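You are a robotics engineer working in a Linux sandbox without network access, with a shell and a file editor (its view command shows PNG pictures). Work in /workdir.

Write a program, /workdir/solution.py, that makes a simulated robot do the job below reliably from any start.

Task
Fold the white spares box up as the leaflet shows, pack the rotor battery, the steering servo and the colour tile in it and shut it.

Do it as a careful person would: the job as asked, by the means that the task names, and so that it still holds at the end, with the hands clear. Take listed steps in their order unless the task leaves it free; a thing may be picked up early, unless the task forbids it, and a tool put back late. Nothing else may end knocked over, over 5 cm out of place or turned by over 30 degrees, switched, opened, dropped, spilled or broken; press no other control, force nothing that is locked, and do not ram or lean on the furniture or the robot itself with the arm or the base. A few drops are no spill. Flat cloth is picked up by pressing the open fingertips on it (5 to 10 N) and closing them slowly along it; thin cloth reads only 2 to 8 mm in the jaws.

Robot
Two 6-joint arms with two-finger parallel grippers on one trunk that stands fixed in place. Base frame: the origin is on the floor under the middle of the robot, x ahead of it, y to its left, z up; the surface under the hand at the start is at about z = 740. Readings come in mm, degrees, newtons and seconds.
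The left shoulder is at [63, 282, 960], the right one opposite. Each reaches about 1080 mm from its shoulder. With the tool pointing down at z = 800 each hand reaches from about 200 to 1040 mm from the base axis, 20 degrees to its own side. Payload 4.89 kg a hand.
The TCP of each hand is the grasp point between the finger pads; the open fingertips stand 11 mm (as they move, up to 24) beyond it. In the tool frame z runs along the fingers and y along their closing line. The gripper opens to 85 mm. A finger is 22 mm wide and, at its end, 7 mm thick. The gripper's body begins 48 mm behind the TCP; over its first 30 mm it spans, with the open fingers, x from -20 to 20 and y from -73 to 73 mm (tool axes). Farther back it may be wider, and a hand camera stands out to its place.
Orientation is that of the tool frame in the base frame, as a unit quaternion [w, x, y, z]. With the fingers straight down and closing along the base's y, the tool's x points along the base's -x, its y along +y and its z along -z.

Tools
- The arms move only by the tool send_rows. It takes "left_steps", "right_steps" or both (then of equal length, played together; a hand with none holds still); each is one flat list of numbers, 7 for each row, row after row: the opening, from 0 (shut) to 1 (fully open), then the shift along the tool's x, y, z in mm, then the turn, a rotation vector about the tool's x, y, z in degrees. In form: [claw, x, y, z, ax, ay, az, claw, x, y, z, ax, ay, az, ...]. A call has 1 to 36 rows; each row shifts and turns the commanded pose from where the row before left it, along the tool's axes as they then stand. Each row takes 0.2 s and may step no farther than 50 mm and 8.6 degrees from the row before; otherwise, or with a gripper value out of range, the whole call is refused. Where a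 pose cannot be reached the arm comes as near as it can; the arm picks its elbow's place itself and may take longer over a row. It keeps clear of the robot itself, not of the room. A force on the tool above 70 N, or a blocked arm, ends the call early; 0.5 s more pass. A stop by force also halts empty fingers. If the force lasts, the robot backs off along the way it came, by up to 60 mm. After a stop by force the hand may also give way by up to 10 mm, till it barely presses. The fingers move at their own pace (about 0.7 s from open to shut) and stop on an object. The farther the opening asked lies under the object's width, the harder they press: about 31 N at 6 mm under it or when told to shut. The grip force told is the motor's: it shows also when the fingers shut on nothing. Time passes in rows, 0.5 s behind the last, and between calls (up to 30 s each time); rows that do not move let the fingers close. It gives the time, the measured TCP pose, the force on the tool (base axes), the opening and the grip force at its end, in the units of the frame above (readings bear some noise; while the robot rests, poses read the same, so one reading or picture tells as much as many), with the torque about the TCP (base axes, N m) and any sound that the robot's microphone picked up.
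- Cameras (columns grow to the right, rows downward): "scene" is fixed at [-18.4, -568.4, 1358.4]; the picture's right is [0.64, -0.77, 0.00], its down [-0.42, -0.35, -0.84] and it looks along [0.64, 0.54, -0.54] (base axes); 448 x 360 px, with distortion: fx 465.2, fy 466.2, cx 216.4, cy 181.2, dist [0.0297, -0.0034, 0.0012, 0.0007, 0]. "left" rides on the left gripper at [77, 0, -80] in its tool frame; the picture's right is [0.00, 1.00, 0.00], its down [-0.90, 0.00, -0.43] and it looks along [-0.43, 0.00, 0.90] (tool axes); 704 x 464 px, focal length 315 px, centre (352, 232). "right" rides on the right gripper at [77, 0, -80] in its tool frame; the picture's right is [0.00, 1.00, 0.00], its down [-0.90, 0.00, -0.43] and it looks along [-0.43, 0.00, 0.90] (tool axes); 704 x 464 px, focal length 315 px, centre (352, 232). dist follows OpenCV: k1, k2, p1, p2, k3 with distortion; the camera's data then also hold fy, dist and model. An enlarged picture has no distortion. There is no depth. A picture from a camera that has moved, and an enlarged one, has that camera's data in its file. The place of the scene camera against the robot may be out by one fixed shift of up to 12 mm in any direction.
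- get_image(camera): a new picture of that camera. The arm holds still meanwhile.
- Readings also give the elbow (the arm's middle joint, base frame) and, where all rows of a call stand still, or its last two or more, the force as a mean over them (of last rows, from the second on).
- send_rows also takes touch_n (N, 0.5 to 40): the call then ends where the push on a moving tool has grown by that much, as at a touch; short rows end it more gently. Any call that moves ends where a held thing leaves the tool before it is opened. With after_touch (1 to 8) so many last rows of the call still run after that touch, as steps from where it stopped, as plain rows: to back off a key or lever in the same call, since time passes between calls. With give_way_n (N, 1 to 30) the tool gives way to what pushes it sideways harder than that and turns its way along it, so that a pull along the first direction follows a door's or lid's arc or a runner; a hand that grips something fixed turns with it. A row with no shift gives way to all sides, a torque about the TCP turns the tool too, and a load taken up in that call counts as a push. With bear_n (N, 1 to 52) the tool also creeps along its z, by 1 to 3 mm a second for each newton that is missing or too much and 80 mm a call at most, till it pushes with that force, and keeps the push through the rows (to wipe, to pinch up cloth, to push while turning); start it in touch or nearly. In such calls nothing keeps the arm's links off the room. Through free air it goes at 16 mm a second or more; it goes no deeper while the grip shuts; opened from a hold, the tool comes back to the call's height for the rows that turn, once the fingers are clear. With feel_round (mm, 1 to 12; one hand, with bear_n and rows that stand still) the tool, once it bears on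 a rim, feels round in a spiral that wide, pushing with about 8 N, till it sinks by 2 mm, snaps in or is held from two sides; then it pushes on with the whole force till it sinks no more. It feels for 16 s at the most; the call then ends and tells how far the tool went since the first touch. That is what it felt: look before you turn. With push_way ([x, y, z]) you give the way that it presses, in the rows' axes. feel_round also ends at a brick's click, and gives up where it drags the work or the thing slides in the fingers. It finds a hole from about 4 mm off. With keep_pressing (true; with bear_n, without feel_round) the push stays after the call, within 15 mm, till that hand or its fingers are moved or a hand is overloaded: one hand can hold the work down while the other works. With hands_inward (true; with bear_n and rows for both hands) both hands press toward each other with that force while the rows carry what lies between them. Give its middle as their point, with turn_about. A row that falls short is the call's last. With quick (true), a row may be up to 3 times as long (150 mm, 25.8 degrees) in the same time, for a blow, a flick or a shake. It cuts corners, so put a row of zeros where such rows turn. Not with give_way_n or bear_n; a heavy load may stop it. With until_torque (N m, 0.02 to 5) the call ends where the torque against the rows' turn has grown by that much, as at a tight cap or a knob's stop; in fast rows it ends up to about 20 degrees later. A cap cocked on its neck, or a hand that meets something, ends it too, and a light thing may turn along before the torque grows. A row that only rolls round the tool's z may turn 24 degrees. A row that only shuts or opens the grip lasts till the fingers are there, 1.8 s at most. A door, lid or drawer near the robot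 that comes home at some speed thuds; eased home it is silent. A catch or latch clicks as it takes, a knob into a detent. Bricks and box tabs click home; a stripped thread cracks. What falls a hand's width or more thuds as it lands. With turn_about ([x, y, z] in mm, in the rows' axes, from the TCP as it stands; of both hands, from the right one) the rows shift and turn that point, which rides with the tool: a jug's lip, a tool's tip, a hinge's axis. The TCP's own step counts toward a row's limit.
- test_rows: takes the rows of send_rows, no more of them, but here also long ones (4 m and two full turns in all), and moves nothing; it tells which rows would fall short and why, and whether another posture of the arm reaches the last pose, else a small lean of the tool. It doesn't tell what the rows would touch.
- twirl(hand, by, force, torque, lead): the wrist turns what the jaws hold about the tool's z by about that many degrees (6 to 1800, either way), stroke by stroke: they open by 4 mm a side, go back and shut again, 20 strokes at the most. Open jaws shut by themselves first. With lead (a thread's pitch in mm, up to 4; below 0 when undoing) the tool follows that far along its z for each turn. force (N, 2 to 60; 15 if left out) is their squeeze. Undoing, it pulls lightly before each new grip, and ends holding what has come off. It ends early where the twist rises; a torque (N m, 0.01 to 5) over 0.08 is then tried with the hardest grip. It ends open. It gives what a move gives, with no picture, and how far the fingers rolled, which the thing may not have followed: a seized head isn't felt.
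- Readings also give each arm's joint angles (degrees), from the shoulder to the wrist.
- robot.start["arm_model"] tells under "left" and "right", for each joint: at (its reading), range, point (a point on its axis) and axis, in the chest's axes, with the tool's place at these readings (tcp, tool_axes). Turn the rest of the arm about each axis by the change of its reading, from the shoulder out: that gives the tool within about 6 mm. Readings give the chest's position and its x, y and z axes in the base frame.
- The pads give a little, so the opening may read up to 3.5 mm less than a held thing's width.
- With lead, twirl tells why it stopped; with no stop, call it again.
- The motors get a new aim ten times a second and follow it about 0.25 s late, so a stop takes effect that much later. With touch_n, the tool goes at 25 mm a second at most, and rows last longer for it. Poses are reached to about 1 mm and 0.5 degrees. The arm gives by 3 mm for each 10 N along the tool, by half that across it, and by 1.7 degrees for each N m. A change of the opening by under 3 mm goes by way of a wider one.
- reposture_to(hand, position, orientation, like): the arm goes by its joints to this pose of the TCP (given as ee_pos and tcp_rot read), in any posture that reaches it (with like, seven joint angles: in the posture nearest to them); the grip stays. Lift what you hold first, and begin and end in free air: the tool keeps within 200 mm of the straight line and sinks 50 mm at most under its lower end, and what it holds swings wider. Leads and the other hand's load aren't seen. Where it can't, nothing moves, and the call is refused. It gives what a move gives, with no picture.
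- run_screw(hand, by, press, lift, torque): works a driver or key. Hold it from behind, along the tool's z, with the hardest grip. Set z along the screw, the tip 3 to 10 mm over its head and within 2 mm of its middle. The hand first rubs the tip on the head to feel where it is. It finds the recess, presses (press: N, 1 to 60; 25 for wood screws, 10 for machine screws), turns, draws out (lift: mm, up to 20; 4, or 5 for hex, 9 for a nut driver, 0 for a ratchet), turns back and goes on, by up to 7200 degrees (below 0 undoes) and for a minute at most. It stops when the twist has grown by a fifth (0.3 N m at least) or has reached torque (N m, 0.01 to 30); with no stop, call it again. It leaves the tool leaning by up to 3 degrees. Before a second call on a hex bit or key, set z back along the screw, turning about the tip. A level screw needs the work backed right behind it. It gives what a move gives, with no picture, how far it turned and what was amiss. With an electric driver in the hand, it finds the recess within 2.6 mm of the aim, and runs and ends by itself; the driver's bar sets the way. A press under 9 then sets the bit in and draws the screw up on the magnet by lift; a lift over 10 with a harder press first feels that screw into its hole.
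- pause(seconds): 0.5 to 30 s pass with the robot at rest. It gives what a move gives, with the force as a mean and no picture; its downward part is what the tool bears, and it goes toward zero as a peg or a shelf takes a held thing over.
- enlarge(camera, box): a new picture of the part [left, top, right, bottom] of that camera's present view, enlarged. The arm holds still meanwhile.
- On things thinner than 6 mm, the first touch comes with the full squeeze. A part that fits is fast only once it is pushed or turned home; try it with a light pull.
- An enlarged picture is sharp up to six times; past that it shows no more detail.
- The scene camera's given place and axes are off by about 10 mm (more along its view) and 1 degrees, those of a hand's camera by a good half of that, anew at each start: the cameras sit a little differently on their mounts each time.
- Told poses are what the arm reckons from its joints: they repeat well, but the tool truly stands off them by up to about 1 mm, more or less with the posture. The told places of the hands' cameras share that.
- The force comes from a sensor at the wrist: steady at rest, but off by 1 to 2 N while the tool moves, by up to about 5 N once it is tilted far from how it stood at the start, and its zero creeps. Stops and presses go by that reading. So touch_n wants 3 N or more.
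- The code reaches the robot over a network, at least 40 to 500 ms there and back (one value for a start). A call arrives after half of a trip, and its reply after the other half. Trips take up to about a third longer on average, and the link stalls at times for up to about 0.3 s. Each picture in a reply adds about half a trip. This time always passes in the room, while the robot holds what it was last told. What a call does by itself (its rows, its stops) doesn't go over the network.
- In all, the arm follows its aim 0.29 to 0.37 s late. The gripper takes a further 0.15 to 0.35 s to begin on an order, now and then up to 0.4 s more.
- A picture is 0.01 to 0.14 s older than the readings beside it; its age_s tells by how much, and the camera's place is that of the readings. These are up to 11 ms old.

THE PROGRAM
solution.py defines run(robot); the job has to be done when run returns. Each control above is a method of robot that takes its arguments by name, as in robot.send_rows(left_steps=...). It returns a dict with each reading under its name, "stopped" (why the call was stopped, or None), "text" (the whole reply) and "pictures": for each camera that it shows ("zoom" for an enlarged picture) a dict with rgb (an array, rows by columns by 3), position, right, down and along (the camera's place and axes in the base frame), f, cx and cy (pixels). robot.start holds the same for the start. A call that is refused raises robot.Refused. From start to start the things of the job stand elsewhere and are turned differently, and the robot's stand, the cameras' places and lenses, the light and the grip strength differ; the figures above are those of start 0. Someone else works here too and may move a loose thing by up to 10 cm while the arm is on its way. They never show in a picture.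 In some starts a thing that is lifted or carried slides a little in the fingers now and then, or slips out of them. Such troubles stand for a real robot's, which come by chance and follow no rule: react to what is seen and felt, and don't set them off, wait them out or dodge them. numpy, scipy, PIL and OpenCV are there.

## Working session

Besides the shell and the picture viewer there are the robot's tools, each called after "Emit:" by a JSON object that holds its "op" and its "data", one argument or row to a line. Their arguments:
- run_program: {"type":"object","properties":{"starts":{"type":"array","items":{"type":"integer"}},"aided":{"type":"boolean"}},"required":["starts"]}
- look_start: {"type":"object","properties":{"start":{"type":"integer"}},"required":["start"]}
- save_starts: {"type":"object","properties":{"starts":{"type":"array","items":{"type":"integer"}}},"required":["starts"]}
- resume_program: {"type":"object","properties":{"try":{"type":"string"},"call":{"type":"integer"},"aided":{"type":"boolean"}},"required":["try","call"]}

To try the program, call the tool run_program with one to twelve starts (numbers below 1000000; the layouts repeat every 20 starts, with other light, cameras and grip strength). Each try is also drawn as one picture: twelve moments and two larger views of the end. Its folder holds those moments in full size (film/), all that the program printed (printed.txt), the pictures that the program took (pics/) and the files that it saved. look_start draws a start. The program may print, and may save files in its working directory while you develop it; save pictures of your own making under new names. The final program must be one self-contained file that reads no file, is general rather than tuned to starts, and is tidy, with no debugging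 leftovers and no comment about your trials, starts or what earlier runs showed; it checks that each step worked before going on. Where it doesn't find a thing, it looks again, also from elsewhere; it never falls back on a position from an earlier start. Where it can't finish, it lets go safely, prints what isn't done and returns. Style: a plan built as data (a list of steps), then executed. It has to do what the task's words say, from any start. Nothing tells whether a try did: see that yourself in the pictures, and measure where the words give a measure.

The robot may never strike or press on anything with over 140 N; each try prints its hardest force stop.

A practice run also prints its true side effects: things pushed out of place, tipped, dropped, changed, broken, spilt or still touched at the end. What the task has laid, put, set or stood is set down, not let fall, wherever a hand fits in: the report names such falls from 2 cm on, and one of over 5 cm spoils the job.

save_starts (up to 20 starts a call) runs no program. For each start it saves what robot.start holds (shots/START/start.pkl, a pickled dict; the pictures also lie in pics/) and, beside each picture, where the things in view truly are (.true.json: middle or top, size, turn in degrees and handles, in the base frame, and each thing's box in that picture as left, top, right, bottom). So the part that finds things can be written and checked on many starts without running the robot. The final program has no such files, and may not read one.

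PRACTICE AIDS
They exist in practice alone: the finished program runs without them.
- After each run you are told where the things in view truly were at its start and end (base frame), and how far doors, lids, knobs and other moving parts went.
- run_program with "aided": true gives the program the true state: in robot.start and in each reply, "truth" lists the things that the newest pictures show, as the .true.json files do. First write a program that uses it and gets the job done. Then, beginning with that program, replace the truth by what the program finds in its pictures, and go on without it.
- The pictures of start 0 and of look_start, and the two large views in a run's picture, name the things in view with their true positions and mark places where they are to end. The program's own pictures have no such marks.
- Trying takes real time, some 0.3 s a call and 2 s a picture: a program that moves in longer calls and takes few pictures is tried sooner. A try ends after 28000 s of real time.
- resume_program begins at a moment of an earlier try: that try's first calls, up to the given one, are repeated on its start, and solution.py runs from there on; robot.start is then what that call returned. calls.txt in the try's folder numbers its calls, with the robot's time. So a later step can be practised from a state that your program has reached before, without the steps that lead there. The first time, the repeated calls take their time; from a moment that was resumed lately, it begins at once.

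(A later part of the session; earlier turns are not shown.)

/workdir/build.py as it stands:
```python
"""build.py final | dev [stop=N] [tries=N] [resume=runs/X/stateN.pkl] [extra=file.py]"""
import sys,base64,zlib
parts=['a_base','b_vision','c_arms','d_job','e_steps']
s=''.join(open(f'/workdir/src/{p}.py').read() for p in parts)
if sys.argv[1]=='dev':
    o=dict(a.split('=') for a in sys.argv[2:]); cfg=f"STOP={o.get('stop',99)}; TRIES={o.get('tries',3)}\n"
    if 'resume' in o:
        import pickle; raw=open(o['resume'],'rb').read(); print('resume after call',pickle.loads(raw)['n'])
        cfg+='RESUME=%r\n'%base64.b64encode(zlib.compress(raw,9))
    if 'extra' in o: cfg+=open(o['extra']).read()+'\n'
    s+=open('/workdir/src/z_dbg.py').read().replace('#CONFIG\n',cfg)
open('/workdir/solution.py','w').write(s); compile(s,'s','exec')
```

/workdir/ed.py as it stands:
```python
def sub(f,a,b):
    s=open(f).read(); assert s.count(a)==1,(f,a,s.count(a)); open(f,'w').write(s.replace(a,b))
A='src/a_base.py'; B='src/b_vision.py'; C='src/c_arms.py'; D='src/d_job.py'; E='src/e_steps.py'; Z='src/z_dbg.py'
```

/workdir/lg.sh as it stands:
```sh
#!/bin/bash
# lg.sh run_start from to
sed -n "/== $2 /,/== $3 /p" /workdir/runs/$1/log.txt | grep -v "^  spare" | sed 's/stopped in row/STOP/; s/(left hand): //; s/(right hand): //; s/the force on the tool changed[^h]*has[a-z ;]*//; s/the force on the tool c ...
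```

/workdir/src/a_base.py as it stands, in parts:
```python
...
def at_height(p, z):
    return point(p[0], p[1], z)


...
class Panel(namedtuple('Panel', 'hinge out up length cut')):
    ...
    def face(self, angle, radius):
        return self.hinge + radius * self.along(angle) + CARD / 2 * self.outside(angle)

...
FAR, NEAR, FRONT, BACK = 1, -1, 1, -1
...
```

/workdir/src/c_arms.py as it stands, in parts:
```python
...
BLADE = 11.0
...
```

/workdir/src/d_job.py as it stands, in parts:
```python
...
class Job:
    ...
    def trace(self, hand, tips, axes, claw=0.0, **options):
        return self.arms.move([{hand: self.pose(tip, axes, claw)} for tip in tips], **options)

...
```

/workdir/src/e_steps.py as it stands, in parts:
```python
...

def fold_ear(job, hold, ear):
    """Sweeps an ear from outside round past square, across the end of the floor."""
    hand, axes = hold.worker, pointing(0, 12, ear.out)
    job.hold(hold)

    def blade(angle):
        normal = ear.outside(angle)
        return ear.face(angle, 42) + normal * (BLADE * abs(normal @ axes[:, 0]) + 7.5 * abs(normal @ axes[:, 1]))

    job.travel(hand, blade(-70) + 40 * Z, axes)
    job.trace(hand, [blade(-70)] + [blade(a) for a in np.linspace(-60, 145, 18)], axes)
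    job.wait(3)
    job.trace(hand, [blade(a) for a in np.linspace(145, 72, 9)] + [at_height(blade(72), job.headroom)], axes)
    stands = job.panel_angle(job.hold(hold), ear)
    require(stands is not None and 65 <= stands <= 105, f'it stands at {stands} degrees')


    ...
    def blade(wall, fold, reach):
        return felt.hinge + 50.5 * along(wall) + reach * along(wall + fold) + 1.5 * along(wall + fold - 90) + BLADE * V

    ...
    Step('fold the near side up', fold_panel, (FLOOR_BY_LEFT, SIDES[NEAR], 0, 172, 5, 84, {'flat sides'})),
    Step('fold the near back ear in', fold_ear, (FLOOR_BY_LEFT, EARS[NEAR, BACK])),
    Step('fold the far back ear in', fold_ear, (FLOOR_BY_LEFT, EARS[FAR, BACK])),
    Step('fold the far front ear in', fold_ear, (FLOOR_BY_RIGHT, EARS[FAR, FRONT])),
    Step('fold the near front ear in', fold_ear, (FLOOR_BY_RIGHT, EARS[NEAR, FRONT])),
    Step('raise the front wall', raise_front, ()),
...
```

```bash
cd /workdir; for s in 27 44 22 48 41 56; do echo "#### $s"; grep -o "\b[RL]B=[-0-9]*" runs/037_start$s/log.txt | tr '\n' ' '; echo;  grep -o "\b[RL]S=[-0-9]*" runs/037_start$s/log.txt | tr '\n' ' '; echo; done; ./lg.sh 037_start41 4 8
```

```text
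#### 27
LB=-30 LB=-75 LB=-41 RB=-37 RB=-75 RB=-41 RB=140 RB=80 LB=142 LB=81 RB=84 RB=80 RB=82 RB=80 
LS=34 LS=11 LS=148 LS=160 LS=93 RS=31 RS=10 RS=150 RS=160 RS=93 RS=90 RS=87 LS=89 LS=86 LS=90 LS=86 RS=90 RS=87 RS=84 LS=84 RS=89 LS=89 
#### 44
LB=-29 LB=-76 LB=-41 RB=-40 RB=-77 RB=-42 RB=141 RB=80 LB=141 LB=80 RB=84 RB=80 RB=82 RB=80 
LS=33 LS=11 LS=148 LS=160 LS=93 RS=30 RS=9 RS=151 RS=160 RS=93 RS=90 RS=87 LS=90 LS=86 LS=90 LS=86 RS=91 RS=87 RS=85 LS=85 RS=88 LS=88 RS=90 LS=90 
#### 22
LB=-28 LB=-73 LB=-40 RB=-36 RB=-75 RB=-41 RB=141 RB=80 LB=144 LB=82 RB=84 RB=80 RB=89 RB=86 LB=86 RB=90 LB=90 
LS=34 LS=12 LS=148 LS=159 LS=92 RS=31 RS=10 RS=150 RS=160 RS=93 RS=90 RS=87 LS=89 LS=85 LS=89 LS=86 RS=89 RS=86 RS=84 LS=84 RS=89 LS=89 
#### 48
LB=-28 LB=-75 LB=-40 RB=-39 RB=-76 RB=-42 RB=143 RB=81 LB=143 LB=81 RB=85 RB=81 RB=90 RB=86 LB=86 RB=90 LB=90 
LS=33 LS=11 LS=148 LS=160 LS=92 RS=32 RS=10 RS=151 RS=160 RS=93 RS=89 RS=86 LS=89 LS=86 LS=89 LS=86 RS=90 RS=86 RS=84 LS=84 RS=88 LS=88 RS=90 LS=90 
#### 41
LB=-28 LB=-74 LB=-40 RB=-39 RB=-76 RB=-42 RB=141 RB=81 LB=142 LB=81 RB=84 RB=81 RB=90 RB=86 LB=86 RB=90 LB=90 
LS=33 LS=12 LS=148 LS=160 LS=93 RS=30 RS=9 RS=151 RS=160 RS=93 RS=90 RS=87 LS=89 LS=86 LS=92 LS=90 LS=86 RS=90 RS=86 LS=84 RS=84 RS=88 LS=88 RS=90 LS=90 
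#### 56
LB=-27 LB=-74 LB=-40 RB=-35 RB=-76 RB=-42 RB=145 RB=84 LB=142 LB=82 RB=90 RB=86 LB=86 RB=90 LB=90 
LS=2 LS=34 LS=12 LS=147 LS=159 LS=93 RS=29 RS=9 RS=150 RS=160 RS=93 RS=90 RS=86 LS=89 LS=86 LS=90 LS=87 RS=90 RS=87 RS=85 LS=84 RS=89 LS=89 
== 4 fold the near back ear in (after call 65)
 #66 t=146 |r [ -13.3 -130.3 209.8] F[ 0.6 -0.6 0.1] o85 
 look 1.9 box439.4,9.5,5.3 err[ 0.7 1.4 -0.3] 
 #68 t=148 |r [-140. -72. 64.8] F[ 1. -0.5 -0.2] o0 
 #69 t=153 RS=90 RB=141 |r [-60.1 -43.5 25. ] F[ 1. -1.1 0.2] o0 
 #70 t=157 |l [ 0.4 29.2 5.7] F[-2.1 0.5 34.2] o54 |r [-60.2 -43.6 25. ] F[ 1.6 -0.8 0.2] o0 
 #71 t=160 RS=87 RB=81 |r [-61.1 -93.7 111.2] F[ 1. -0.1 0. ] o0 
 #72 t=162 |r [ -13. -129.4 209.4] F[ 0.7 -0.2 0. ] o85 
 look 0.7 box440.1,9.5,5.3 err[ 0. 1.5 -0.3] 
 angle 82.0
== 5 fold the far back ear in (after call 73)
 #74 t=163 |r [ -12.8 -129.9 208.3] F[0.4 0.1 0.1] o85 
 look 0.2 box439.9,9.5,5.3 err[ 0.2 1.5 -0.3] 
 #76 t=165 |r [140.6 -71.4 63.7] F[ 0.4 -0.2 -0.2] o0 
 #77 t=170 LS=89 LB=142 |r [ 61.2 -43. 24. ] F[ 0. -1. -0.5] o0 
 #78 t=174 |l [-0.1 29.2 5.6] F[-2.1 0.1 33.6] o54 |r [ 61.7 -42.8 24.3] F[ 0.5 -1.1 0.1] o0 
 #79 t=177 LS=86 LB=81 |r [ 61.2 -92.5 110. ] F[ 0.8 -0.2 -0.7] o0 
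 #80 t=178 |r [ -12.8 -129.5 209.5] F[ 0. 0.2 -0.1] o85 
 look 0.3 box440.2,9.5,5.3 err[-0.1 1.6 -0.3] 
 angle 82.0
== 6 fold the far front ear in (after call 81)
 #82 t=180 |l [-1.4 29.5 14. ] F[-0.3 0.1 1.4] o51 STOP 3 left
 #83 t=182 |l [ -1.5 29.5 110.2] F[ 0.1 -0.3 0.6] o51 
 #84 t=185 |l [-13.3 140.5 209.2] F[-0.2 -0.4 0.3] o85 
 look 2.7 box438.7,11.6,5.3 err[ 1.2 -0.8 -0.3] 
 #86 t=189 |r [ -0.2 -25.8 62.9] F[0.2 0.1 0.4] o51 
 #87 t=192 |r [ -0. -25.5 12.6] F[1.3 0.2 0.2] o51 
 #88 t=194 |r [ 0.5 -25.7 6.8] F[ 0.7 -0.1 0.6] o51 STOP 7 touch 
 #89 t=196 |r [ 0.6 -25.6 5.8] F[-2.3 -0.4 32.5] o54 
 #90 t=198 |l [-13.4 139.6 209.6] F[-0.3 -0.4 0.4] o85 
 look 0.3 box438.7,12.0,5.3 err[ 1.2 -1.1 -0.3] 
 #92 t=200 |l [139.7 71.6 64.4] F[ 0.4 -0.4 0.4] o0 
 #93 t=206 LS=92 LF=94 |l [65. 49.6 25.1] F[11.9 21.2 2.1] o0 
 #94 t=209 |l [60.2 42.8 24.1] F[0. 0.2 0.9] o0 |r [ 0.9 -26.4 -14. ] F[1.9 3.2 8.9] o71 
 #95 t=212 LF=53 |l [ 60.2 92.8 110.6] F[ 0.1 -0.5 0. ] o0 
 #96 t=214 |l [-12.9 140. 209.6] F[-0.1 0. 0.1] o85 
 look 44.5 box443.6,-12.6,-4.4 err[ 1.5 -1.3 0.4] 
fold the far front ear in: the box has moved from under the hand
 #98 t=216 |r [-2.8 -1.8 2.7] F[0.9 0.3 8.4] o56 STOP 3 left
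 #99 t=217 |r [-2. -1.8 22.4] F[ 1.3 -0.1 -1.3] o57 STOP 3 left
 #100 t=218 |r [ -3. -1.6 109.6] F[ 0.4 0. -0.8] o52 
 #101 t=222 |r [ -1.3 -100.1 200.4] F[ 0.8 -0.1 0.2] o51 
 #102 t=223 |l [-13. 140. 208.5] F[-1. -0.1 0.4] o85 
 look 1.8 box445.2,-12.9,-4.2 err[ 0.9 -1.1 0.2] 
 #104 t=227 |r [ 0.1 -24.9 61.7] F[ 0.8 -0.7 -0.6] o51 
 #105 t=230 |r [ -0.2 -25.1 13.5] F[-0.1 -0.5 -0.3] o51 
 #106 t=232 |r [ 0. -24.9 6.9] F[ 1. -0.3 0.4] o52 STOP 8 touch 
 #107 t=234 |r [ 1.2 -24.9 6.1] F[-2.5 -0.9 34. ] o54 
 #108 t=235 |l [-13.8 140.3 209.4] F[-0.4 -0. 0.6] o85 
 look 0.2 box445.1,-12.8,-4.3 err[ 1. -1.1 0.3] 
 #110 t=238 |l [139.4 71.4 64.1] F[-0.1 -0.8 1.3] o0 
 #111 t=242 LS=90 LF=141 |l [60.2 42.8 24.4] F[-0.6 0.8 1. ] o0 
 #112 t=246 |l [60.2 42.9 24.3] F[-0.6 0.2 0.7] o0 |r [ 1.5 -24.9 6.1] F[-2.7 -0.5 33.4] o54 
 #113 t=249 LS=86 LF=81 |l [ 59.4 92.9 110.7] F[ 0. -0.1 0. ] o0 
 #114 t=251 |l [-13.6 139.9 209.4] F[-0.3 0.1 0.2] o85 
 look 0.2 box445.2,-12.9,-4.2 err[ 0.9 -1.1 0.2] 
 angle 82.0
== 7 fold the near front ear in (after call 115)
 #116 t=252 |l [-13.3 140.6 209.6] F[-0.1 -0.3 0.3] o85 
 look 0.2 box445.2,-12.7,-4.3 err[ 0.9 -1.3 0.3] 
 #118 t=255 |l [-140.3 71.7 64.2] F[ 0.4 -0.6 1. ] o0 
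 #119 t=260 RS=90 RF=143 |l [-60.3 42.7 24.1] F[0.9 0.1 0.8] o0 
 #120 t=263 |l [-60.7 42.9 24.6] F[ 1.3 -0. 0.7] o0 |r [ 1.3 -25.1 6.1] F[-2.2 -0.6 33.8] o54 
 #121 t=267 RS=86 RF=82 |l [-60.2 92.2 110.6] F[-0.1 -0.2 0.2] o0 
 #122 t=269 |l [-12.9 140.5 209.7] F[ 0. -0.1 -0.2] o85 
 look 0.3 box445.4,-12.7,-4.2 err[ 1.7 -1.2 0.2] 
 angle 81.0
== 8 raise the front wall (after call 123)
```

```bash
cd /workdir; python3 - <<'EOF'
from ed import *
sub(E,'''def fold_ear(job, hold, ear):
    """Sweeps an ear from outside round past square, across the end of the floor."""
''','''def fold_ear(job, hold, ear, furthest):
    """Sweeps an ear from outside round past square; the blade rises on the way, to keep the ear off the floor."""
''')
sub(E,'''        return ear.face(angle, 42) + normal * (BLADE * abs(normal @ axes[:, 0]) + 7.5 * abs(normal @ axes[:, 1]))
''','''        return (ear.face(angle, 42) + normal * (BLADE * abs(normal @ axes[:, 0]) + 7.5 * abs(normal @ axes[:, 1]))
                + np.interp(angle, [45, 110], [-6, 6]) * Z)
''')
sub(E,"np.linspace(-60, 145, 18)","np.linspace(-60, furthest, 19)")
sub(E,'''    job.trace(hand, [blade(a) for a in np.linspace(145, 72, 9)] + [at_height(blade(72), job.headroom)], axes)
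''','''    back = [at_height(blade(a), blade(furthest)[2]) for a in np.linspace(furthest, 72, 9)]
    job.trace(hand, back + [at_height(back[-1], job.headroom)], axes)
''')
sub(E,"EARS[NEAR, BACK])","EARS[NEAR, BACK], 158)")
sub(E,"EARS[FAR, BACK])","EARS[FAR, BACK], 158)")
sub(E,"EARS[FAR, FRONT])","EARS[FAR, FRONT], 145)")
sub(E,"EARS[NEAR, FRONT])","EARS[NEAR, FRONT], 145)")
EOF
./lg.sh 038_start45 9 10; ./lg.sh 037_start58 9 10 | head -70; python3 build.py dev tries=3
```

```text
== 9 roll the inner wall into its slots (after call 123)
 #124 t=261 RS=85 LS=84 RF=82 LF=81 RB=81 LB=81 FW=38 WT=24 IW=3 |l [ -0.9 194.4 90.1] F[-0.2 -1.8 0.2] o52 
 #125 t=262 FW=43 |l [ -0.6 158.1 59.5] F[-0.3 -1.3 -1.3] o52 
 #126 t=267 RF=95 LF=95 FW=91 WT=50 IW=11 |l [-0. 75.4 55.2] F[-0.9 -0.1 4.9] o53 
 #127 t=268 RS=87 LS=87 RF=98 LF=98 WT=75 IW=13 |l [ 0.8 61.9 44.8] F[ 1.4 -0.5 5.8] o44 
 #128 t=270 RS=90 LS=90 RF=94 LF=94 WT=93 |l [ 0.5 61.6 38.3] F[-0.1 -1.4 5.6] o41 
 #129 t=272 WT=98 IW=16 |l [ 0.3 60.5 35.1] F[ 0.9 -1.3 8. ] o40 
 #130 t=273 RF=91 LF=91 IW=30 |l [ 0.4 60.9 31.3] F[ 0.2 -2.9 8.1] o29 
 #131 t=275 IW=46 |l [ 0.5 61.8 28.1] F[ 2.6 -5.3 7.2] o22 
 #132 t=277 RF=90 IW=58 |l [ 0.7 63.1 26.2] F[-0.3 -3.7 6.7] o18 g7 
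 #133 t=278 LF=90 FW=89 |l [ 0.7 63.8 26.4] F[-0.2 -8.3 9. ] o18 g21 
 #134 t=280 WT=96 IW=51 |l [ 0.2 60. 21.7] F[ 0.6 -0. 2.7] o27 
 #135 t=282 IW=56 |l [ 0.3 57.9 6.6] F[-0.8 -1.9 1.4] o31 
 #136 t=284 WT=75 IW=96 |l [-0.2 64.3 6.4] F[-1. 2.5 -0.3] o17 g20 
 #137 t=286 WT=71 IW=109 |l [-0.4 67.8 7.5] F[ 2.7 -2.1 -10.7] o9 g21 
 #138 t=287 |l [-0.1 67.9 6.2] F[ 2.2 -1. -6.1] o9 g20 
 #139 t=289 |l [-0.1 67.9 6.1] F[ 1. -0.8 3.4] o9 g22 
 #140 t=290 WT=73 IW=107 |l [-0.1 67.9 6. ] F[-1.2 1.4 13.5] o9 g21 
 #141 t=292 WT=77 IW=102 |l [-0. 67.4 12.1] F[ 0.4 -0.1 -0.9] o52 
 #142 t=294 |l [ -0.2 67.8 109.3] F[-0.4 -0.2 -0.5] o52 
 #143 t=295 |l [-0.2 67.8 62.5] F[ 0.3 -0.3 -0.7] o0 
 #144 t=296 |l [-0.3 67.2 55.5] F[ 0.6 0.1 -0.1] o0 
 #145 t=298 WT=81 IW=98 |l [-0.7 68. 51. ] F[-0.3 -1.1 -0.3] o0 STOP 6 touch : click, click
 #146 t=302 WT=90 IW=89 |l [ 0.4 66.7 50.1] F[-1.4 0.2 2.9] o0 STOP 14 touch 
 #147 t=303 |l [ -0.6 67.6 109.5] F[ 0.2 -0.4 -1. ] o0 
 #148 t=305 |l [-13.4 140.7 208.4] F[-0.4 -0.4 -0.8] o85 
END at step 10 {'RS': 91, 'LS': 91, 'RF': 90, 'LF': 90, 'RB': 81, 'LB': 81, 'FW': 89, 'WT': 90, 'IW': 89, 'BW': 0, 'LID': 0}
== 9 roll the inner wall into its slots (after call 121)
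 #122 t=279 |l [ -0.2 195. 90.4] F[-0.1 -0.5 0.4] o52 
 #123 t=281 FW=44 |l [ -0.5 157.8 59.5] F[-0.7 0.9 -0.2] o52 
 #124 t=286 RS=85 RF=94 LF=95 FW=91 WT=52 IW=9 |l [ 0.3 75.7 54.6] F[-0.3 1.1 6.3] o53 
 #125 t=287 RS=88 LS=88 RF=97 LF=97 WT=79 IW=11 |l [ 0.3 62.3 43.6] F[-0.1 1.3 6.6] o43 
 #126 t=289 RS=90 LS=90 RF=94 LF=94 WT=94 |l [ 0. 61. 37.9] F[-0. 0.9 6.4] o40 
 #127 t=291 WT=99 IW=17 |l [ 0.1 61.1 34.8] F[-2.7 -0. 10.8] o36 
 #128 t=293 RF=92 LF=92 IW=31 |l [ 0.3 61.6 30. ] F[ 0.3 -1.4 6.5] o32 
 #129 t=294 RF=90 LF=90 IW=45 |l [ 0.3 61.2 27.5] F[ 1.1 -2.3 2.1] o23 STOP 1 left
 #130 t=296 IW=59 |l [ 0.4 64.4 26.3] F[-2.5 -8.3 12.7] o18 
 #131 t=298 FW=89 |l [ 0.5 65. 26.6] F[ -1.8 -12.2 14.3] o18 
 #132 t=299 IW=61 |l [ 0.5 65.1 26.6] F[ -2.1 -11.6 14.4] o17 
 #133 t=300 |l [ 0.6 65.2 26.6] F[ -2.2 -11.6 14.4] o17 
 #134 t=302 WT=94 IW=52 |l [ 0.6 64.5 27.7] F[-1.2 -2.2 1.6] o26 
 #135 t=304 WT=97 IW=62 |l [ 0.8 65.6 14.7] F[-0.1 -9.1 12.5] o28 
 #136 t=305 IW=64 |l [ 0.9 63.2 14.4] F[ -1. -17.6 13.4] o22 
 #137 t=307 WT=94 IW=62 |l [ 0.7 62.7 15.4] F[-1.6 -2.3 1.9] o26 
 #138 t=309 IW=67 |l [ 0.8 63.2 12.7] F[ -2.8 -19.4 17.1] o22 
 #139 t=311 IW=68 |l [ 0.8 63.5 12.6] F[ -4.1 -15. 30.4] o22 
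 #140 t=312 WT=91 |l [ 0.9 63.7 12.5] F[ -6.9 -13.4 41.3] o21 
 #141 t=314 IW=61 |l [ 0. 69.4 9.8] F[ 0.9 -1.1 1.1] o52 
 #142 t=316 RF=88 LF=88 FW=52 WT=57 IW=39 |l [ -0.8 69.7 109.7] F[-0.4 -0.3 -0.5] o51 
 #143 t=317 WT=63 IW=41 |l [ 0.3 67.5 62.2] F[-0.8 0.2 1.4] o0 
 #144 t=319 WT=69 IW=44 |l [ 1. 67.5 54.9] F[ 0.1 -0.2 1.4] o0 
 #145 t=321 WT=73 IW=47 |l [-0.1 67.6 50.3] F[0.5 0.6 0.2] o0 STOP 6 touch 
 #146 t=324 IW=49 |l [ 0.9 67.6 50. ] F[-0.3 0.5 2.5] o0 STOP 13 touch 
 #147 t=326 WT=57 IW=39 |l [ 0.4 67.8 108.7] F[-0.5 0.4 -0.6] o0 
 #148 t=327 |l [-13.3 140.2 207.7] F[-0.2 0.1 -0.9] o85 
roll the inner wall into its slots: the tabs are not in their slots
 #150 t=329 |r [ -1.5 -26. 16.1] F[-0.5 -0.4 -0.2] o50 STOP 3 left
 #151 t=331 |r [ -1.4 -26.1 109.7] F[-0.1 -0.7 -1.1] o51 
 #152 t=333 |l [-39.8 330.2 269.8] F[-0.2 -0.6 -0.4] o85 
 #153 t=336 |r [ -12.9 -130.6 208.4] F[ 0.2 0. -0.4] o85 
 look 1.7 box454.8,90.4,-2.7 err[-0.8 0.5 -0.3] 
 #155 t=340 |r [ 0.1 -24.5 61.9] F[ 0.1 -0.5 -0.4] o51 
 #156 t=343 |r [ -0.2 -24.6 12.6] F[-0.2 -0.7 -0.5] o51 
 #157 t=345 |r [ -0.1 -24.2 7. ] F[ 0.2 -0.4 0.2] o51 STOP 7 touch 
 #158 t=348 |r [ 1.1 -24.3 6. ] F[-3.3 -3.4 32.7] o54 
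 #159 t=350 |l [ -0.7 194.8 90. ] F[ 0.2 0.3 -0.3] o52 
 #160 t=352 |l [ -0.2 158.1 60.1] F[-0.4 0.3 -0.7] o52 
 #161 t=356 |l [-0.8 75.9 52.5] F[0.1 0.3 1. ] o52 
 #162 t=359 FW=65 WT=60 IW=34 |l [ 0.2 67.8 52.3] F[-5.9 14.7 28.2] o48 
 #163 t=360 FW=63 WT=65 |l [ 0.4 68.6 50.8] F[-5.5 18.4 35.9] o48 
 #164 t=362 FW=58 WT=75 IW=30 |l [ 0.6 71.7 47.5] F[-8. 23.9 40.7] o48 
 #165 t=363 FW=56 WT=81 |l [ 0.7 72.2 45. ] F[-9.6 27.5 42.5] o48 
 #166 t=364 FW=54 WT=87 |l [ 1.1 73.3 42.4] F[-7.3 26.1 41.1] o48 
 #167 t=365 |l [ 0.8 73.6 40.9] F[-8.2 22.8 40.9] o48 
 #168 t=366 FW=52 |l [ 0.8 75.2 38.9] F[-6.2 21.7 37.4] o47 
 #169 t=367 |l [ 0.8 76.1 38.1] F[-5.8 25.8 36.2] o47 
 #170 t=368 |l [ 0.8 76. 38.1] F[-6.1 25.7 36.3] o47 
 #171 t=370 |l [ 0.9 75.9 38.1] F[-5.6 25.5 36. ] o47 
 #172 t=371 FW=46 WT=83 |l [ 1.4 80.2 36.6] F[-3.7 5.7 7.2] o43 STOP 3 left
 #173 t=373 FW=33 WT=94 IW=20 |l [ 1.8 83.7 36.4] F[-4.5 15.9 13.3] o28 
 #174 t=376 RF=86 LF=86 FW=28 WT=71 IW=38 |l [ 2. 87.3 39.3] F[-0.6 1.4 1.3] o26 
 #175 t=382 RS=92 LS=92 RF=84 LF=84 FW=-0 WT=126 IW=-4 |l [ 4.3 84.4 29.2] F[-2.3 8.7 4.2] o10 STOP 26 the force on the tool passed its limit at 73 N (the reading
 #176 t=389 RF=100 LF=100 WT=159 IW=5 |l [ 4.3 65.3 11.6] F[ 4.6 0.7 23.7] o16 
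 #177 t=391 RF=104 LF=104 IW=8 |l [ 4.5 65.1 10.6] F[ 2.1 0.1 31.3] o16 
 #178 t=393 LS=90 RF=93 LF=93 WT=145 IW=13 |l [ 0.9 65. 10.9] F[ 0.3 -0.1 3. ] o52 
 #179 t=394 RF=83 LF=82 FW=14 WT=92 IW=4 |l [ -0.5 67. 108.8] F[-0.2 0.6 -1. ] o51 
 #180 t=396 |l [ 0.7 68.7 62.5] F[0.4 0.1 0.2] o0 
 #181 t=397 |l [ 0.7 68.5 54.6] F[0.3 0.3 0. ] o0 
 #182 t=400 |l [ 1. 68.4 45.6] F[-0.2 0.2 0.4] o0 
roll the inner wall into its slots: the front wall does not stand
 #183 t=401 |l [ 0.5 68.3 110.3] F[-0. 0.1 -1.1] o0 
 #184 t=404 |r [ 1.9 -26.3 107.2] F[ 0.2 -1. -1. ] o51 
 #185 t=406 |l [-39.4 329.4 270.7] F[ 0.4 -0.4 -1. ] o85 
 #186 t=409 |r [ -12.5 -130.3 209.8] F[-0.1 0.1 -0.3] o85 
 look 13.5 box457.6,77.6,-2.5 err[-0.6 0.4 0.5] 
 #188 t=413 |r [ 0. -24.9 62.9] F[-0.1 -0.6 -0.6] o51 
 #189 t=416 |r [ -0.8 -25.4 13.3] F[ 0. -0.6 -0.8] o51 
```

Emit:
{"op": "run_program", "data": {
  "starts": [27,44,58,26,31,32,33,34,35,37,39],
  "aided": true
}}

```text
start 27: the program ran to its end; ended at 603 s after 294 calls; force stops 0; side effects: none; picture: runs/039_start27/film.png
truly, at the start (base frame, mm): white spares box middle [409.0, 69.0, 741.0], turned 175.0 degrees; rotor battery middle [368.0, 332.0, 750.0], turned -84.0 degrees; white spares box inside top [408.0, 67.0, 743.0], turned 175.0 degrees; steering servo middle [511.0, 281.0, 750.0], turned -111.0 degrees; colour tile middle [443.0, -335.0, 749.0], turned 31.0 degrees; white spares box left back ear middle [519.0, -36.0, 741.0], turned to 0.0 degrees (shut 90.0, open 0.0); white spares box left lid wing middle [500.0, -128.0, 741.0], turned to 0.0 degrees (shut 90.0, open 0.0); white spares box left side middle [528.0, 58.0, 741.0], turned to 0.0 degrees (shut 90.0, open 0.0); white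 spares box back wall middle [400.0, -26.0, 741.0], turned to -0.0 degrees (shut 90.0, open 0.0); white spares box lid middle [391.0, -115.0, 741.0], turned to 0.0 degrees (shut 90.0, open 0.0); leaflet middle [778.0, 114.0, 873.0], turned -81.0 degrees; white spares box left front ear middle [537.0, 155.0, 741.0], turned to -0.0 degrees (shut 90.0, open 0.0); white spares box lid flap middle [383.0, -200.0, 741.0], turned to 0.0 degrees (shut 90.0, open 0.0); white spares box inner wall middle [422.0, 217.0, 741.0], turned to 0.0 degrees (shut 90.0, open 0.0); white spares box wall top middle [420.0, 191.0, 741.0], turned to -0.0 degrees (shut 90.0, open 0.0); white spares box front wall middle [417.0, 164.0, 741.0], turned to -0.0 degrees (shut 90.0, open 0.0)
truly, at the end (base frame, mm): white spares box inside top [413.0, 69.0, 743.0], turned 175.0 degrees; white spares box wall top middle [419.0, 139.0, 788.0], turned to 90.7 degrees (shut 90.0, open 0.0); white spares box front wall middle [420.0, 143.0, 765.0], turned to 89.4 degrees (shut 90.0, open 0.0); white spares box lid flap middle [418.0, 128.0, 763.0], turned to 99.0 degrees (shut 90.0, open 0.0); white spares box lid middle [413.0, 67.0, 785.0], turned to 92.6 degrees (shut 90.0, open 0.0); white spares box back wall middle [407.0, 0.0, 765.0], turned to 90.5 degrees (shut 90.0, open 0.0); white spares box right side middle [317.0, 80.0, 765.0], turned to 89.9 degrees (shut 90.0, open 0.0); white spares box right lid wing middle [321.0, 77.0, 767.0], turned to 87.7 degrees (shut 90.0, open 0.0); white spares box left side middle [509.0, 63.0, 765.0], turned to 89.9 degrees (shut 90.0, open 0.0)
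truly, parts that move: white spares box left back ear turns from 90 (shut) to 0 (open) degrees: 0 at the start, -74.2 to 153.6 on the way, 90 at the end; white spares box left lid wing turns from 90 (shut) to 0 (open) degrees: 0 at the start, 0 to 93.2 on the way, 87.7 at the end; white spares box left side turns from 90 (shut) to 0 (open) degrees: 0 at the start, 0 to 159.5 on the way, 89.9 at the end; white spares box back wall turns from 90 (shut) to 0 (open) degrees: -0 at the start, -0.2 to 90.5 on the way, 90.5 at the end; white spares box lid turns from 90 (shut) to 0 (open) degrees: 0 at the start, -0.2 to 92.6 on the way, 92.6 at the end; white spares box left front ear turns from 90 (shut) to 0 (open) degrees: -0 at the start, -74.3 to 141.3 on the way, 89.6 at the end; white spares box lid flap turns from 90 (shut) to 0 (open) degrees: 0 at the start, 0 to 168.8 on the way, 99 at the end; white spares box inner wall turns from 90 (shut) to 0 (open) degrees: 0 at the start, -0.5 to 110 on the way, 88.4 at the end
END at step 18 {'RS': 90, 'LS': 90, 'RF': 90, 'LF': 90, 'RB': 90, 'LB': 90, 'FW': 89, 'WT': 91, 'IW': 88, 'BW': 90, 'LID': 93, 'FL': 99, 'RW': 88, 'LW': 88}

start 44: the program ran to its end; ended at 614 s after 302 calls; force stops 0; side effects: none; picture: runs/039_start44/film.png
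truly, at the start (base frame, mm): white spares box middle [466.0, -17.0, 741.0], turned -177.0 degrees; rotor battery middle [477.0, 344.0, 750.0], turned 74.0 degrees; white spares box inside top [466.0, -19.0, 743.0], turned -177.0 degrees; steering servo middle [443.0, 232.0, 750.0], turned 108.0 degrees; colour tile middle [342.0, -311.0, 749.0], turned 139.0 degrees; white spares box left lid wing middle [587.0, -199.0, 741.0], turned to 0.0 degrees (shut 90.0, open 0.0); white spares box lid flap middle [482.0, -288.0, 741.0], turned to 0.0 degrees (shut 90.0, open 0.0); white spares box lid middle [477.0, -202.0, 741.0], turned to -0.0 degrees (shut 90.0, open 0.0); white spares box left back ear middle [591.0, -105.0, 741.0], turned to 0.0 degrees (shut 90.0, open 0.0); leaflet middle [753.0, 69.0, 873.0], turned -76.0 degrees; white spares box left front ear middle [580.0, 87.0, 741.0], turned to -0.0 degrees (shut 90.0, open 0.0); white spares box back wall middle [472.0, -112.0, 741.0], turned to -0.0 degrees (shut 90.0, open 0.0); white spares box inner wall middle [457.0, 131.0, 741.0], turned to 0.0 degrees (shut 90.0, open 0.0); white spares box wall top middle [459.0, 105.0, 741.0], turned to -0.0 degrees (shut 90.0, open 0.0); white spares box right lid wing middle [368.0, -212.0, 741.0], turned to 0.0 degrees (shut 90.0, open 0.0); white spares box left side middle [586.0, -10.0, 741.0], turned to 0.0 degrees (shut 90.0, open 0.0)
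truly, at the end (base frame, mm): white spares box middle [472.0, -16.0, 741.0], turned -176.0 degrees; white spares box inside top [472.0, -18.0, 743.0], turned -176.0 degrees; white spares box wall top middle [468.0, 52.0, 789.0], turned to 87.1 degrees (shut 90.0, open 0.0); white spares box front wall middle [467.0, 55.0, 765.0], turned to 89.4 degrees (shut 90.0, open 0.0); white spares box inner wall middle [468.0, 48.0, 766.0], turned to 92.0 degrees (shut 90.0, open 0.0); white spares box lid flap middle [468.0, 41.0, 763.0], turned to 98.7 degrees (shut 90.0, open 0.0); white spares box lid middle [472.0, -21.0, 785.0], turned to 92.6 degrees (shut 90.0, open 0.0); white spares box back wall middle [476.0, -88.0, 765.0], turned to 90.5 degrees (shut 90.0, open 0.0); white spares box right side middle [376.0, -22.0, 765.0], turned to 89.9 degrees (shut 90.0, open 0.0); white spares box right lid wing middle [380.0, -25.0, 767.0], turned to 87.7 degrees (shut 90.0, open 0.0); white spares box left side middle [568.0, -10.0, 765.0], turned to 89.9 degrees (shut 90.0, open 0.0)
truly, parts that move: white spares box left lid wing turns from 90 (shut) to 0 (open) degrees: 0 at the start, 0 to 92.9 on the way, 87.7 at the end; white spares box lid flap turns from 90 (shut) to 0 (open) degrees: 0 at the start, 0 to 168.1 on the way, 98.7 at the end; white spares box lid turns from 90 (shut) to 0 (open) degrees: -0 at the start, -0.3 to 92.6 on the way, 92.6 at the end; white spares box left back ear turns from 90 (shut) to 0 (open) degrees: 0 at the start, -75.5 to 153 on the way, 90 at the end; white spares box left front ear turns from 90 (shut) to 0 (open) degrees: -0 at the start, -75.6 to 141.5 on the way, 89.6 at the end; white spares box back wall turns from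 90 (shut) to 0 (open) degrees: -0 at the start, -0.2 to 90.5 on the way, 90.5 at the end; white spares box inner wall turns from 90 (shut) to 0 (open) degrees: 0 at the start, 0 to 109.7 on the way, 92 at the end; white spares box wall top turns from 90 (shut) to 0 (open) degrees: -0 at the start, -0 to 92.4 on the way, 87.1 at the end
pack the rotor battery: the rotor battery has been moved
END at step 18 {'RS': 90, 'LS': 90, 'RF': 90, 'LF': 90, 'RB': 90, 'LB': 90, 'FW': 89, 'WT': 87, 'IW': 92, 'BW': 90, 'LID': 93, 'FL': 99, 'RW': 88, 'LW': 88}

start 58: the program ran to its end; ended at 700 s after 307 calls; force stops 0; side effects: none; picture: runs/039_start58/film.png
truly, at the start (base frame, mm): white spares box middle [421.0, 99.0, 741.0], turned 177.0 degrees; rotor battery middle [482.0, 369.0, 750.0], turned -104.0 degrees; white spares box inside top [421.0, 98.0, 743.0], turned 177.0 degrees; steering servo middle [342.0, 353.0, 750.0], turned 63.0 degrees; colour tile middle [544.0, -278.0, 749.0], turned -29.0 degrees; white spares box left lid wing middle [520.0, -94.0, 741.0], turned to 0.0 degrees (shut 90.0, open 0.0); white spares box left back ear middle [535.0, -2.0, 741.0], turned to 0.0 degrees (shut 90.0, open 0.0); white spares box inner wall middle [428.0, 248.0, 741.0], turned to 0.0 degrees (shut 90.0, open 0.0); white spares box lid middle [411.0, -86.0, 741.0], turned to -0.0 degrees (shut 90.0, open 0.0); white spares box back wall middle [416.0, 4.0, 741.0], turned to -0.0 degrees (shut 90.0, open 0.0); white spares box left side middle [541.0, 93.0, 741.0], turned to 0.0 degrees (shut 90.0, open 0.0); white spares box wall top middle [427.0, 221.0, 741.0], turned to -0.0 degrees (shut 90.0, open 0.0); leaflet middle [804.0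, 92.0, 873.0], turned -101.0 degrees; white spares box lid flap middle [406.0, -171.0, 741.0], turned to 0.0 degrees (shut 90.0, open 0.0); white spares box left front ear middle [546.0, 190.0, 741.0], turned to -0.0 degrees (shut 90.0, open 0.0); white spares box front wall middle [426.0, 194.0, 741.0], turned to -0.0 degrees (shut 90.0, open 0.0)
truly, at the end (base frame, mm): white spares box inside top [455.0, 90.0, 743.0], turned 178.0 degrees; white spares box wall top middle [458.0, 161.0, 789.0], turned to 89.0 degrees (shut 90.0, open 0.0); white spares box front wall middle [458.0, 164.0, 765.0], turned to 89.4 degrees (shut 90.0, open 0.0); white spares box inner wall middle [458.0, 157.0, 766.0], turned to 90.1 degrees (shut 90.0, open 0.0); white spares box lid flap middle [458.0, 150.0, 763.0], turned to 98.7 degrees (shut 90.0, open 0.0); white spares box lid middle [455.0, 87.0, 785.0], turned to 92.6 degrees (shut 90.0, open 0.0); white spares box back wall middle [453.0, 21.0, 765.0], turned to 90.5 degrees (shut 90.0, open 0.0); white spares box right side middle [359.0, 96.0, 765.0], turned to 89.9 degrees (shut 90.0, open 0.0); white spares box right lid wing middle [363.0, 93.0, 767.0], turned to 87.7 degrees (shut 90.0, open 0.0); white spares box left lid wing middle [548.0, 86.0, 767.0], turned to 87.7 degrees (shut 90.0, open 0.0); white spares box left side middle [552.0, 88.0, 765.0], turned to 89.9 degrees (shut 90.0, open 0.0)
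truly, parts that move: white spares box left lid wing turns from 90 (shut) to 0 (open) degrees: 0 at the start, 0 to 94.3 on the way, 87.7 at the end; white spares box left back ear turns from 90 (shut) to 0 (open) degrees: 0 at the start, -73.7 to 153.1 on the way, 90 at the end; white spares box inner wall turns from 90 (shut) to 0 (open) degrees: 0 at the start, 0 to 109 on the way, 90.1 at the end; white spares box lid turns from 90 (shut) to 0 (open) degrees: -0 at the start, -0.3 to 92.6 on the way, 92.6 at the end; white spares box back wall turns from 90 (shut) to 0 (open) degrees: -0 at the start, -0.2 to 90.5 on the way, 90.5 at the end; white spares box left side turns from 90 (shut) to 0 (open) degrees: 0 at the start, 0 to 159.4 on the way, 89.9 at the end; white spares box wall top turns from 90 (shut) to 0 (open) degrees: -0 at the start, -0 to 96.1 on the way, 89 at the end; white spares box lid flap turns from 90 (shut) to 0 (open) degrees: 0 at the start, 0 to 167.7 on the way, 98.7 at the end
END at step 18 {'RS': 90, 'LS': 90, 'RF': 90, 'LF': 90, 'RB': 90, 'LB': 90, 'FW': 89, 'WT': 89, 'IW': 90, 'BW': 90, 'LID': 93, 'FL': 99, 'RW': 88, 'LW': 88}

start 26: the program ran to its end; ended at 681 s after 365 calls; force stops 0; side effects: none; picture: runs/039_start26/film.png
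truly, at the start (base frame, mm): white spares box middle [518.0, 137.0, 741.0], turned -169.0 degrees; rotor battery middle [488.0, 381.0, 750.0], turned 100.0 degrees; white spares box inside top [518.0, 135.0, 743.0], turned -169.0 degrees; steering servo middle [558.0, 410.0, 750.0], turned 92.0 degrees; colour tile middle [530.0, -231.0, 749.0], turned 61.0 degrees; white spares box inner wall middle [490.0, 283.0, 741.0], turned to 0.0 degrees (shut 90.0, open 0.0); white spares box wall top middle [495.0, 257.0, 741.0], turned to -0.0 degrees (shut 90.0, open 0.0); white spares box lid middle [553.0, -45.0, 741.0], turned to -0.0 degrees (shut 90.0, open 0.0); white spares box lid flap middle [569.0, -129.0, 741.0], turned to 0.0 degrees (shut 90.0, open 0.0); white spares box front wall middle [500.0, 231.0, 741.0], turned to -0.0 degrees (shut 90.0, open 0.0); white spares box left front ear middle [618.0, 255.0, 741.0], turned to -0.0 degrees (shut 90.0, open 0.0); white spares box right lid wing middle [445.0, -68.0, 741.0], turned to 0.0 degrees (shut 90.0, open 0.0); white spares box left lid wing middle [661.0, -27.0, 741.0], turned to 0.0 degrees (shut 90.0, open 0.0); white spares box back wall middle [536.0, 44.0, 741.0], turned to -0.0 degrees (shut 90.0, open 0.0); white spares box right front ear middle [382.0, 210.0, 741.0], turned to -0.0 degrees (shut 90.0, open 0.0); white spares box right back ear middle [418.0, 22.0, 741.0], turned to 0.0 degrees (shut 90.0, open 0.0)
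truly, at the end (base frame, mm): white spares box middle [513.0, 117.0, 741.0], turned 177.0 degrees; rotor battery middle [513.0, 112.0, 753.0], turned 87.0 degrees; white spares box inside top [513.0, 115.0, 743.0], turned 177.0 degrees; steering servo middle [558.0, 410.0, 750.0], turned 92.0 degrees; colour tile middle [530.0, -260.0, 749.0], turned 61.0 degrees; white spares box wall top middle [517.0, 185.0, 789.0], turned to 85.7 degrees (shut 90.0, open 0.0); white spares box front wall middle [517.0, 189.0, 765.0], turned to 89.4 degrees (shut 90.0, open 0.0); white spares box inner wall middle [517.0, 181.0, 766.0], turned to 93.4 degrees (shut 90.0, open 0.0); white spares box lid flap middle [505.0, -50.0, 890.0], turned to 99.5 degrees (shut 90.0, open 0.0); white spares box right side middle [417.0, 122.0, 765.0], turned to 89.8 degrees (shut 90.0, open 0.0); white spares box left lid wing middle [610.0, -24.0, 839.0], turned to 49.0 degrees (shut 90.0, open 0.0); white spares box left side middle [610.0, 112.0, 765.0], turned to 89.8 degrees (shut 90.0, open 0.0)
truly, parts that move: white spares box inner wall turns from 90 (shut) to 0 (open) degrees: 0 at the start, 0 to 109.7 on the way, 93.4 at the end; white spares box wall top turns from 90 (shut) to 0 (open) degrees: -0 at the start, -0 to 92.6 on the way, 85.7 at the end; white spares box lid turns from 90 (shut) to 0 (open) degrees: -0 at the start, -0.4 to 20.7 on the way, 8.2 at the end; white spares box lid flap turns from 90 (shut) to 0 (open) degrees: 0 at the start, 0 to 168.7 on the way, 99.5 at the end; white spares box front wall turns from 90 (shut) to 0 (open) degrees: -0 at the start, -0 to 90.3 on the way, 89.4 at the end; white spares box left front ear turns from 90 (shut) to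 0 (open) degrees: -0 at the start, -74.1 to 139.1 on the way, 89.6 at the end; white spares box right lid wing turns from 90 (shut) to 0 (open) degrees: 0 at the start, 0 to 93.2 on the way, 48.6 at the end; white spares box left lid wing turns from 90 (shut) to 0 (open) degrees: 0 at the start, 0 to 94 on the way, 49 at the end
pack the rotor battery: the rotor battery was not to be seen
pack the rotor battery: the rotor battery was not to be seen
pack the rotor battery: the rotor battery was not to be seen
END at step 14 {'RS': 90, 'LS': 90, 'RF': 90, 'LF': 90, 'RB': 87, 'LB': 88, 'FW': 89, 'WT': 86, 'IW': 93, 'BW': 45, 'LID': 8, 'FL': 100, 'RW': 49, 'LW': 49}

start 31: the program ran to its end; ended at 695 s after 308 calls; force stops 0; side effects: none; picture: runs/039_start31/film.png
truly, at the start (base frame, mm): white spares box middle [495.0, -23.0, 741.0], turned 179.0 degrees; rotor battery middle [382.0, 274.0, 750.0], turned 32.0 degrees; white spares box inside top [495.0, -25.0, 743.0], turned 179.0 degrees; steering servo middle [511.0, 220.0, 750.0], turned 159.0 degrees; colour tile middle [406.0, -376.0, 749.0], turned 19.0 degrees; white spares box inner wall middle [499.0, 125.0, 741.0], turned to 0.0 degrees (shut 90.0, open 0.0); white spares box wall top middle [498.0, 99.0, 741.0], turned to -0.0 degrees (shut 90.0, open 0.0); white spares box front wall middle [497.0, 72.0, 741.0], turned to -0.0 degrees (shut 90.0, open 0.0); white spares box left front ear middle [617.0, 71.0, 741.0], turned to -0.0 degrees (shut 90.0, open 0.0); white spares box left lid wing middle [600.0, -214.0, 741.0], turned to 0.0 degrees (shut 90.0, open 0.0); leaflet middle [742.0, 23.0, 873.0], turned -85.0 degrees; white spares box lid flap middle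 [488.0, -294.0, 741.0], turned to 0.0 degrees (shut 90.0, open 0.0); white spares box right front ear middle [377.0, 77.0, 741.0], turned to -0.0 degrees (shut 90.0, open 0.0); white spares box lid middle [490.0, -208.0, 741.0], turned to -0.0 degrees (shut 90.0, open 0.0); white spares box left back ear middle [612.0, -121.0, 741.0], turned to 0.0 degrees (shut 90.0, open 0.0); white spares box left side middle [615.0, -26.0, 741.0], turned to 0.0 degrees (shut 90.0, open 0.0)
truly, at the end (base frame, mm): white spares box middle [461.0, -12.0, 741.0], turned 180.0 degrees; white spares box inside top [461.0, -13.0, 743.0], turned 180.0 degrees; white spares box wall top middle [461.0, 57.0, 789.0], turned to 89.1 degrees (shut 90.0, open 0.0); white spares box front wall middle [461.0, 60.0, 765.0], turned to 89.4 degrees (shut 90.0, open 0.0); white spares box right front ear middle [394.0, 57.0, 765.0], turned to 89.6 degrees (shut 90.0, open 0.0); white spares box inner wall middle [461.0, 53.0, 766.0], turned to 90.0 degrees (shut 90.0, open 0.0); white spares box lid flap middle [461.0, 46.0, 762.0], turned to 100.0 degrees (shut 90.0, open 0.0); white spares box lid middle [461.0, -16.0, 785.0], turned to 92.6 degrees (shut 90.0, open 0.0); white spares box back wall middle [461.0, -83.0, 765.0], turned to 90.5 degrees (shut 90.0, open 0.0); white spares box right side middle [364.0, -11.0, 765.0], turned to 89.9 degrees (shut 90.0, open 0.0); white spares box right lid wing middle [368.0, -14.0, 767.0], turned to 87.7 degrees (shut 90.0, open 0.0); white spares box left lid wing middle [553.0, -14.0, 767.0], turned to 87.7 degrees (shut 90.0, open 0.0); white spares box left side middle [557.0, -12.0, 765.0], turned to 89.9 degrees (shut 90.0, open 0.0)
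truly, parts that move: white spares box inner wall turns from 90 (shut) to 0 (open) degrees: 0 at the start, 0 to 108.9 on the way, 90 at the end; white spares box wall top turns from 90 (shut) to 0 (open) degrees: -0 at the start, -0 to 96.7 on the way, 89.1 at the end; white spares box front wall turns from 90 (shut) to 0 (open) degrees: -0 at the start, -0 to 90.2 on the way, 89.4 at the end; white spares box left front ear turns from 90 (shut) to 0 (open) degrees: -0 at the start, -74.3 to 140 on the way, 89.6 at the end; white spares box left lid wing turns from 90 (shut) to 0 (open) degrees: 0 at the start, 0 to 95.5 on the way, 87.7 at the end; white spares box lid flap turns from 90 (shut) to 0 (open) degrees: 0 at the start, 0 to 169.8 on the way, 100 at the end; white spares box right front ear turns from 90 (shut) to 0 (open) degrees: -0 at the start, -76.7 to 142.5 on the way, 89.6 at the end; white spares box lid turns from 90 (shut) to 0 (open) degrees: -0 at the start, -0.2 to 92.6 on the way, 92.6 at the end
END at step 18 {'RS': 90, 'LS': 90, 'RF': 90, 'LF': 90, 'RB': 90, 'LB': 90, 'FW': 89, 'WT': 89, 'IW': 90, 'BW': 90, 'LID': 93, 'FL': 100, 'RW': 88, 'LW': 88}

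start 32: the program ran to its end; ended at 634 s after 293 calls; force stops 0; side effects: none; picture: runs/039_start32/film.png
truly, at the start (base frame, mm): white spares box middle [524.0, -39.0, 741.0], turned 173.0 degrees; rotor battery middle [501.0, 271.0, 750.0], turned -100.0 degrees; white spares box inside top [524.0, -41.0, 743.0], turned 173.0 degrees; steering servo middle [600.0, 249.0, 750.0], turned -78.0 degrees; colour tile middle [557.0, -448.0, 749.0], turned -58.0 degrees; white spares box inner wall middle [542.0, 108.0, 741.0], turned to 0.0 degrees (shut 90.0, open 0.0); white spares box lid middle [501.0, -223.0, 741.0], turned to -0.0 degrees (shut 90.0, open 0.0); white spares box back wall middle [512.0, -134.0, 741.0], turned to -0.0 degrees (shut 90.0, open 0.0); white spares box wall top middle [539.0, 82.0, 741.0], turned to -0.0 degrees (shut 90.0, open 0.0); white spares box left lid wing middle [610.0, -239.0, 741.0], turned to 0.0 degrees (shut 90.0, open 0.0); white spares box front wall middle [535.0, 55.0, 741.0], turned to -0.0 degrees (shut 90.0, open 0.0); white spares box left back ear middle [631.0, -148.0, 741.0], turned to 0.0 degrees (shut 90.0, open 0.0); white spares box lid flap middle [491.0, -308.0, 741.0], turned to 0.0 degrees (shut 90.0, open 0.0); white spares box right lid wing middle [392.0, -213.0, 741.0], turned to 0.0 degrees (shut 90.0, open 0.0); white spares box right front ear middle [416.0, 72.0, 741.0], turned to -0.0 degrees (shut 90.0, open 0.0); white spares box right back ear middle [393.0, -119.0, 741.0], turned to 0.0 degrees (shut 90.0, open 0.0)
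truly, at the end (base frame, mm): white spares box middle [530.0, -40.0, 741.0], turned 174.0 degrees; white spares box inside top [529.0, -42.0, 743.0], turned 174.0 degrees; white spares box wall top middle [537.0, 28.0, 789.0], turned to 90.0 degrees (shut 90.0, open 0.0); white spares box front wall middle [538.0, 31.0, 765.0], turned to 89.4 degrees (shut 90.0, open 0.0); white spares box inner wall middle [537.0, 24.0, 765.0], turned to 89.1 degrees (shut 90.0, open 0.0); white spares box lid flap middle [536.0, 17.0, 763.0], turned to 99.0 degrees (shut 90.0, open 0.0); white spares box lid middle [529.0, -45.0, 785.0], turned to 92.6 degrees (shut 90.0, open 0.0); white spares box back wall middle [522.0, -111.0, 765.0], turned to 90.5 degrees (shut 90.0, open 0.0); white spares box right side middle [434.0, -29.0, 765.0], turned to 90.0 degrees (shut 90.0, open 0.0); white spares box right lid wing middle [437.0, -33.0, 767.0], turned to 87.8 degrees (shut 90.0, open 0.0); white spares box left side middle [626.0, -51.0, 765.0], turned to 90.0 degrees (shut 90.0, open 0.0)
truly, parts that move: white spares box inner wall turns from 90 (shut) to 0 (open) degrees: 0 at the start, 0 to 109 on the way, 89.1 at the end; white spares box lid turns from 90 (shut) to 0 (open) degrees: -0 at the start, -0.2 to 92.6 on the way, 92.6 at the end; white spares box back wall turns from 90 (shut) to 0 (open) degrees: -0 at the start, -0.2 to 90.5 on the way, 90.5 at the end; white spares box wall top turns from 90 (shut) to 0 (open) degrees: -0 at the start, -0 to 97.8 on the way, 90 at the end; white spares box left lid wing turns from 90 (shut) to 0 (open) degrees: 0 at the start, 0 to 96.1 on the way, 87.8 at the end; white spares box front wall turns from 90 (shut) to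 0 (open) degrees: -0 at the start, -0 to 90 on the way, 89.4 at the end; white spares box left back ear turns from 90 (shut) to 0 (open) degrees: 0 at the start, -74.5 to 152.2 on the way, 90 at the end; white spares box lid flap turns from 90 (shut) to 0 (open) degrees: 0 at the start, 0 to 168.5 on the way, 99 at the end
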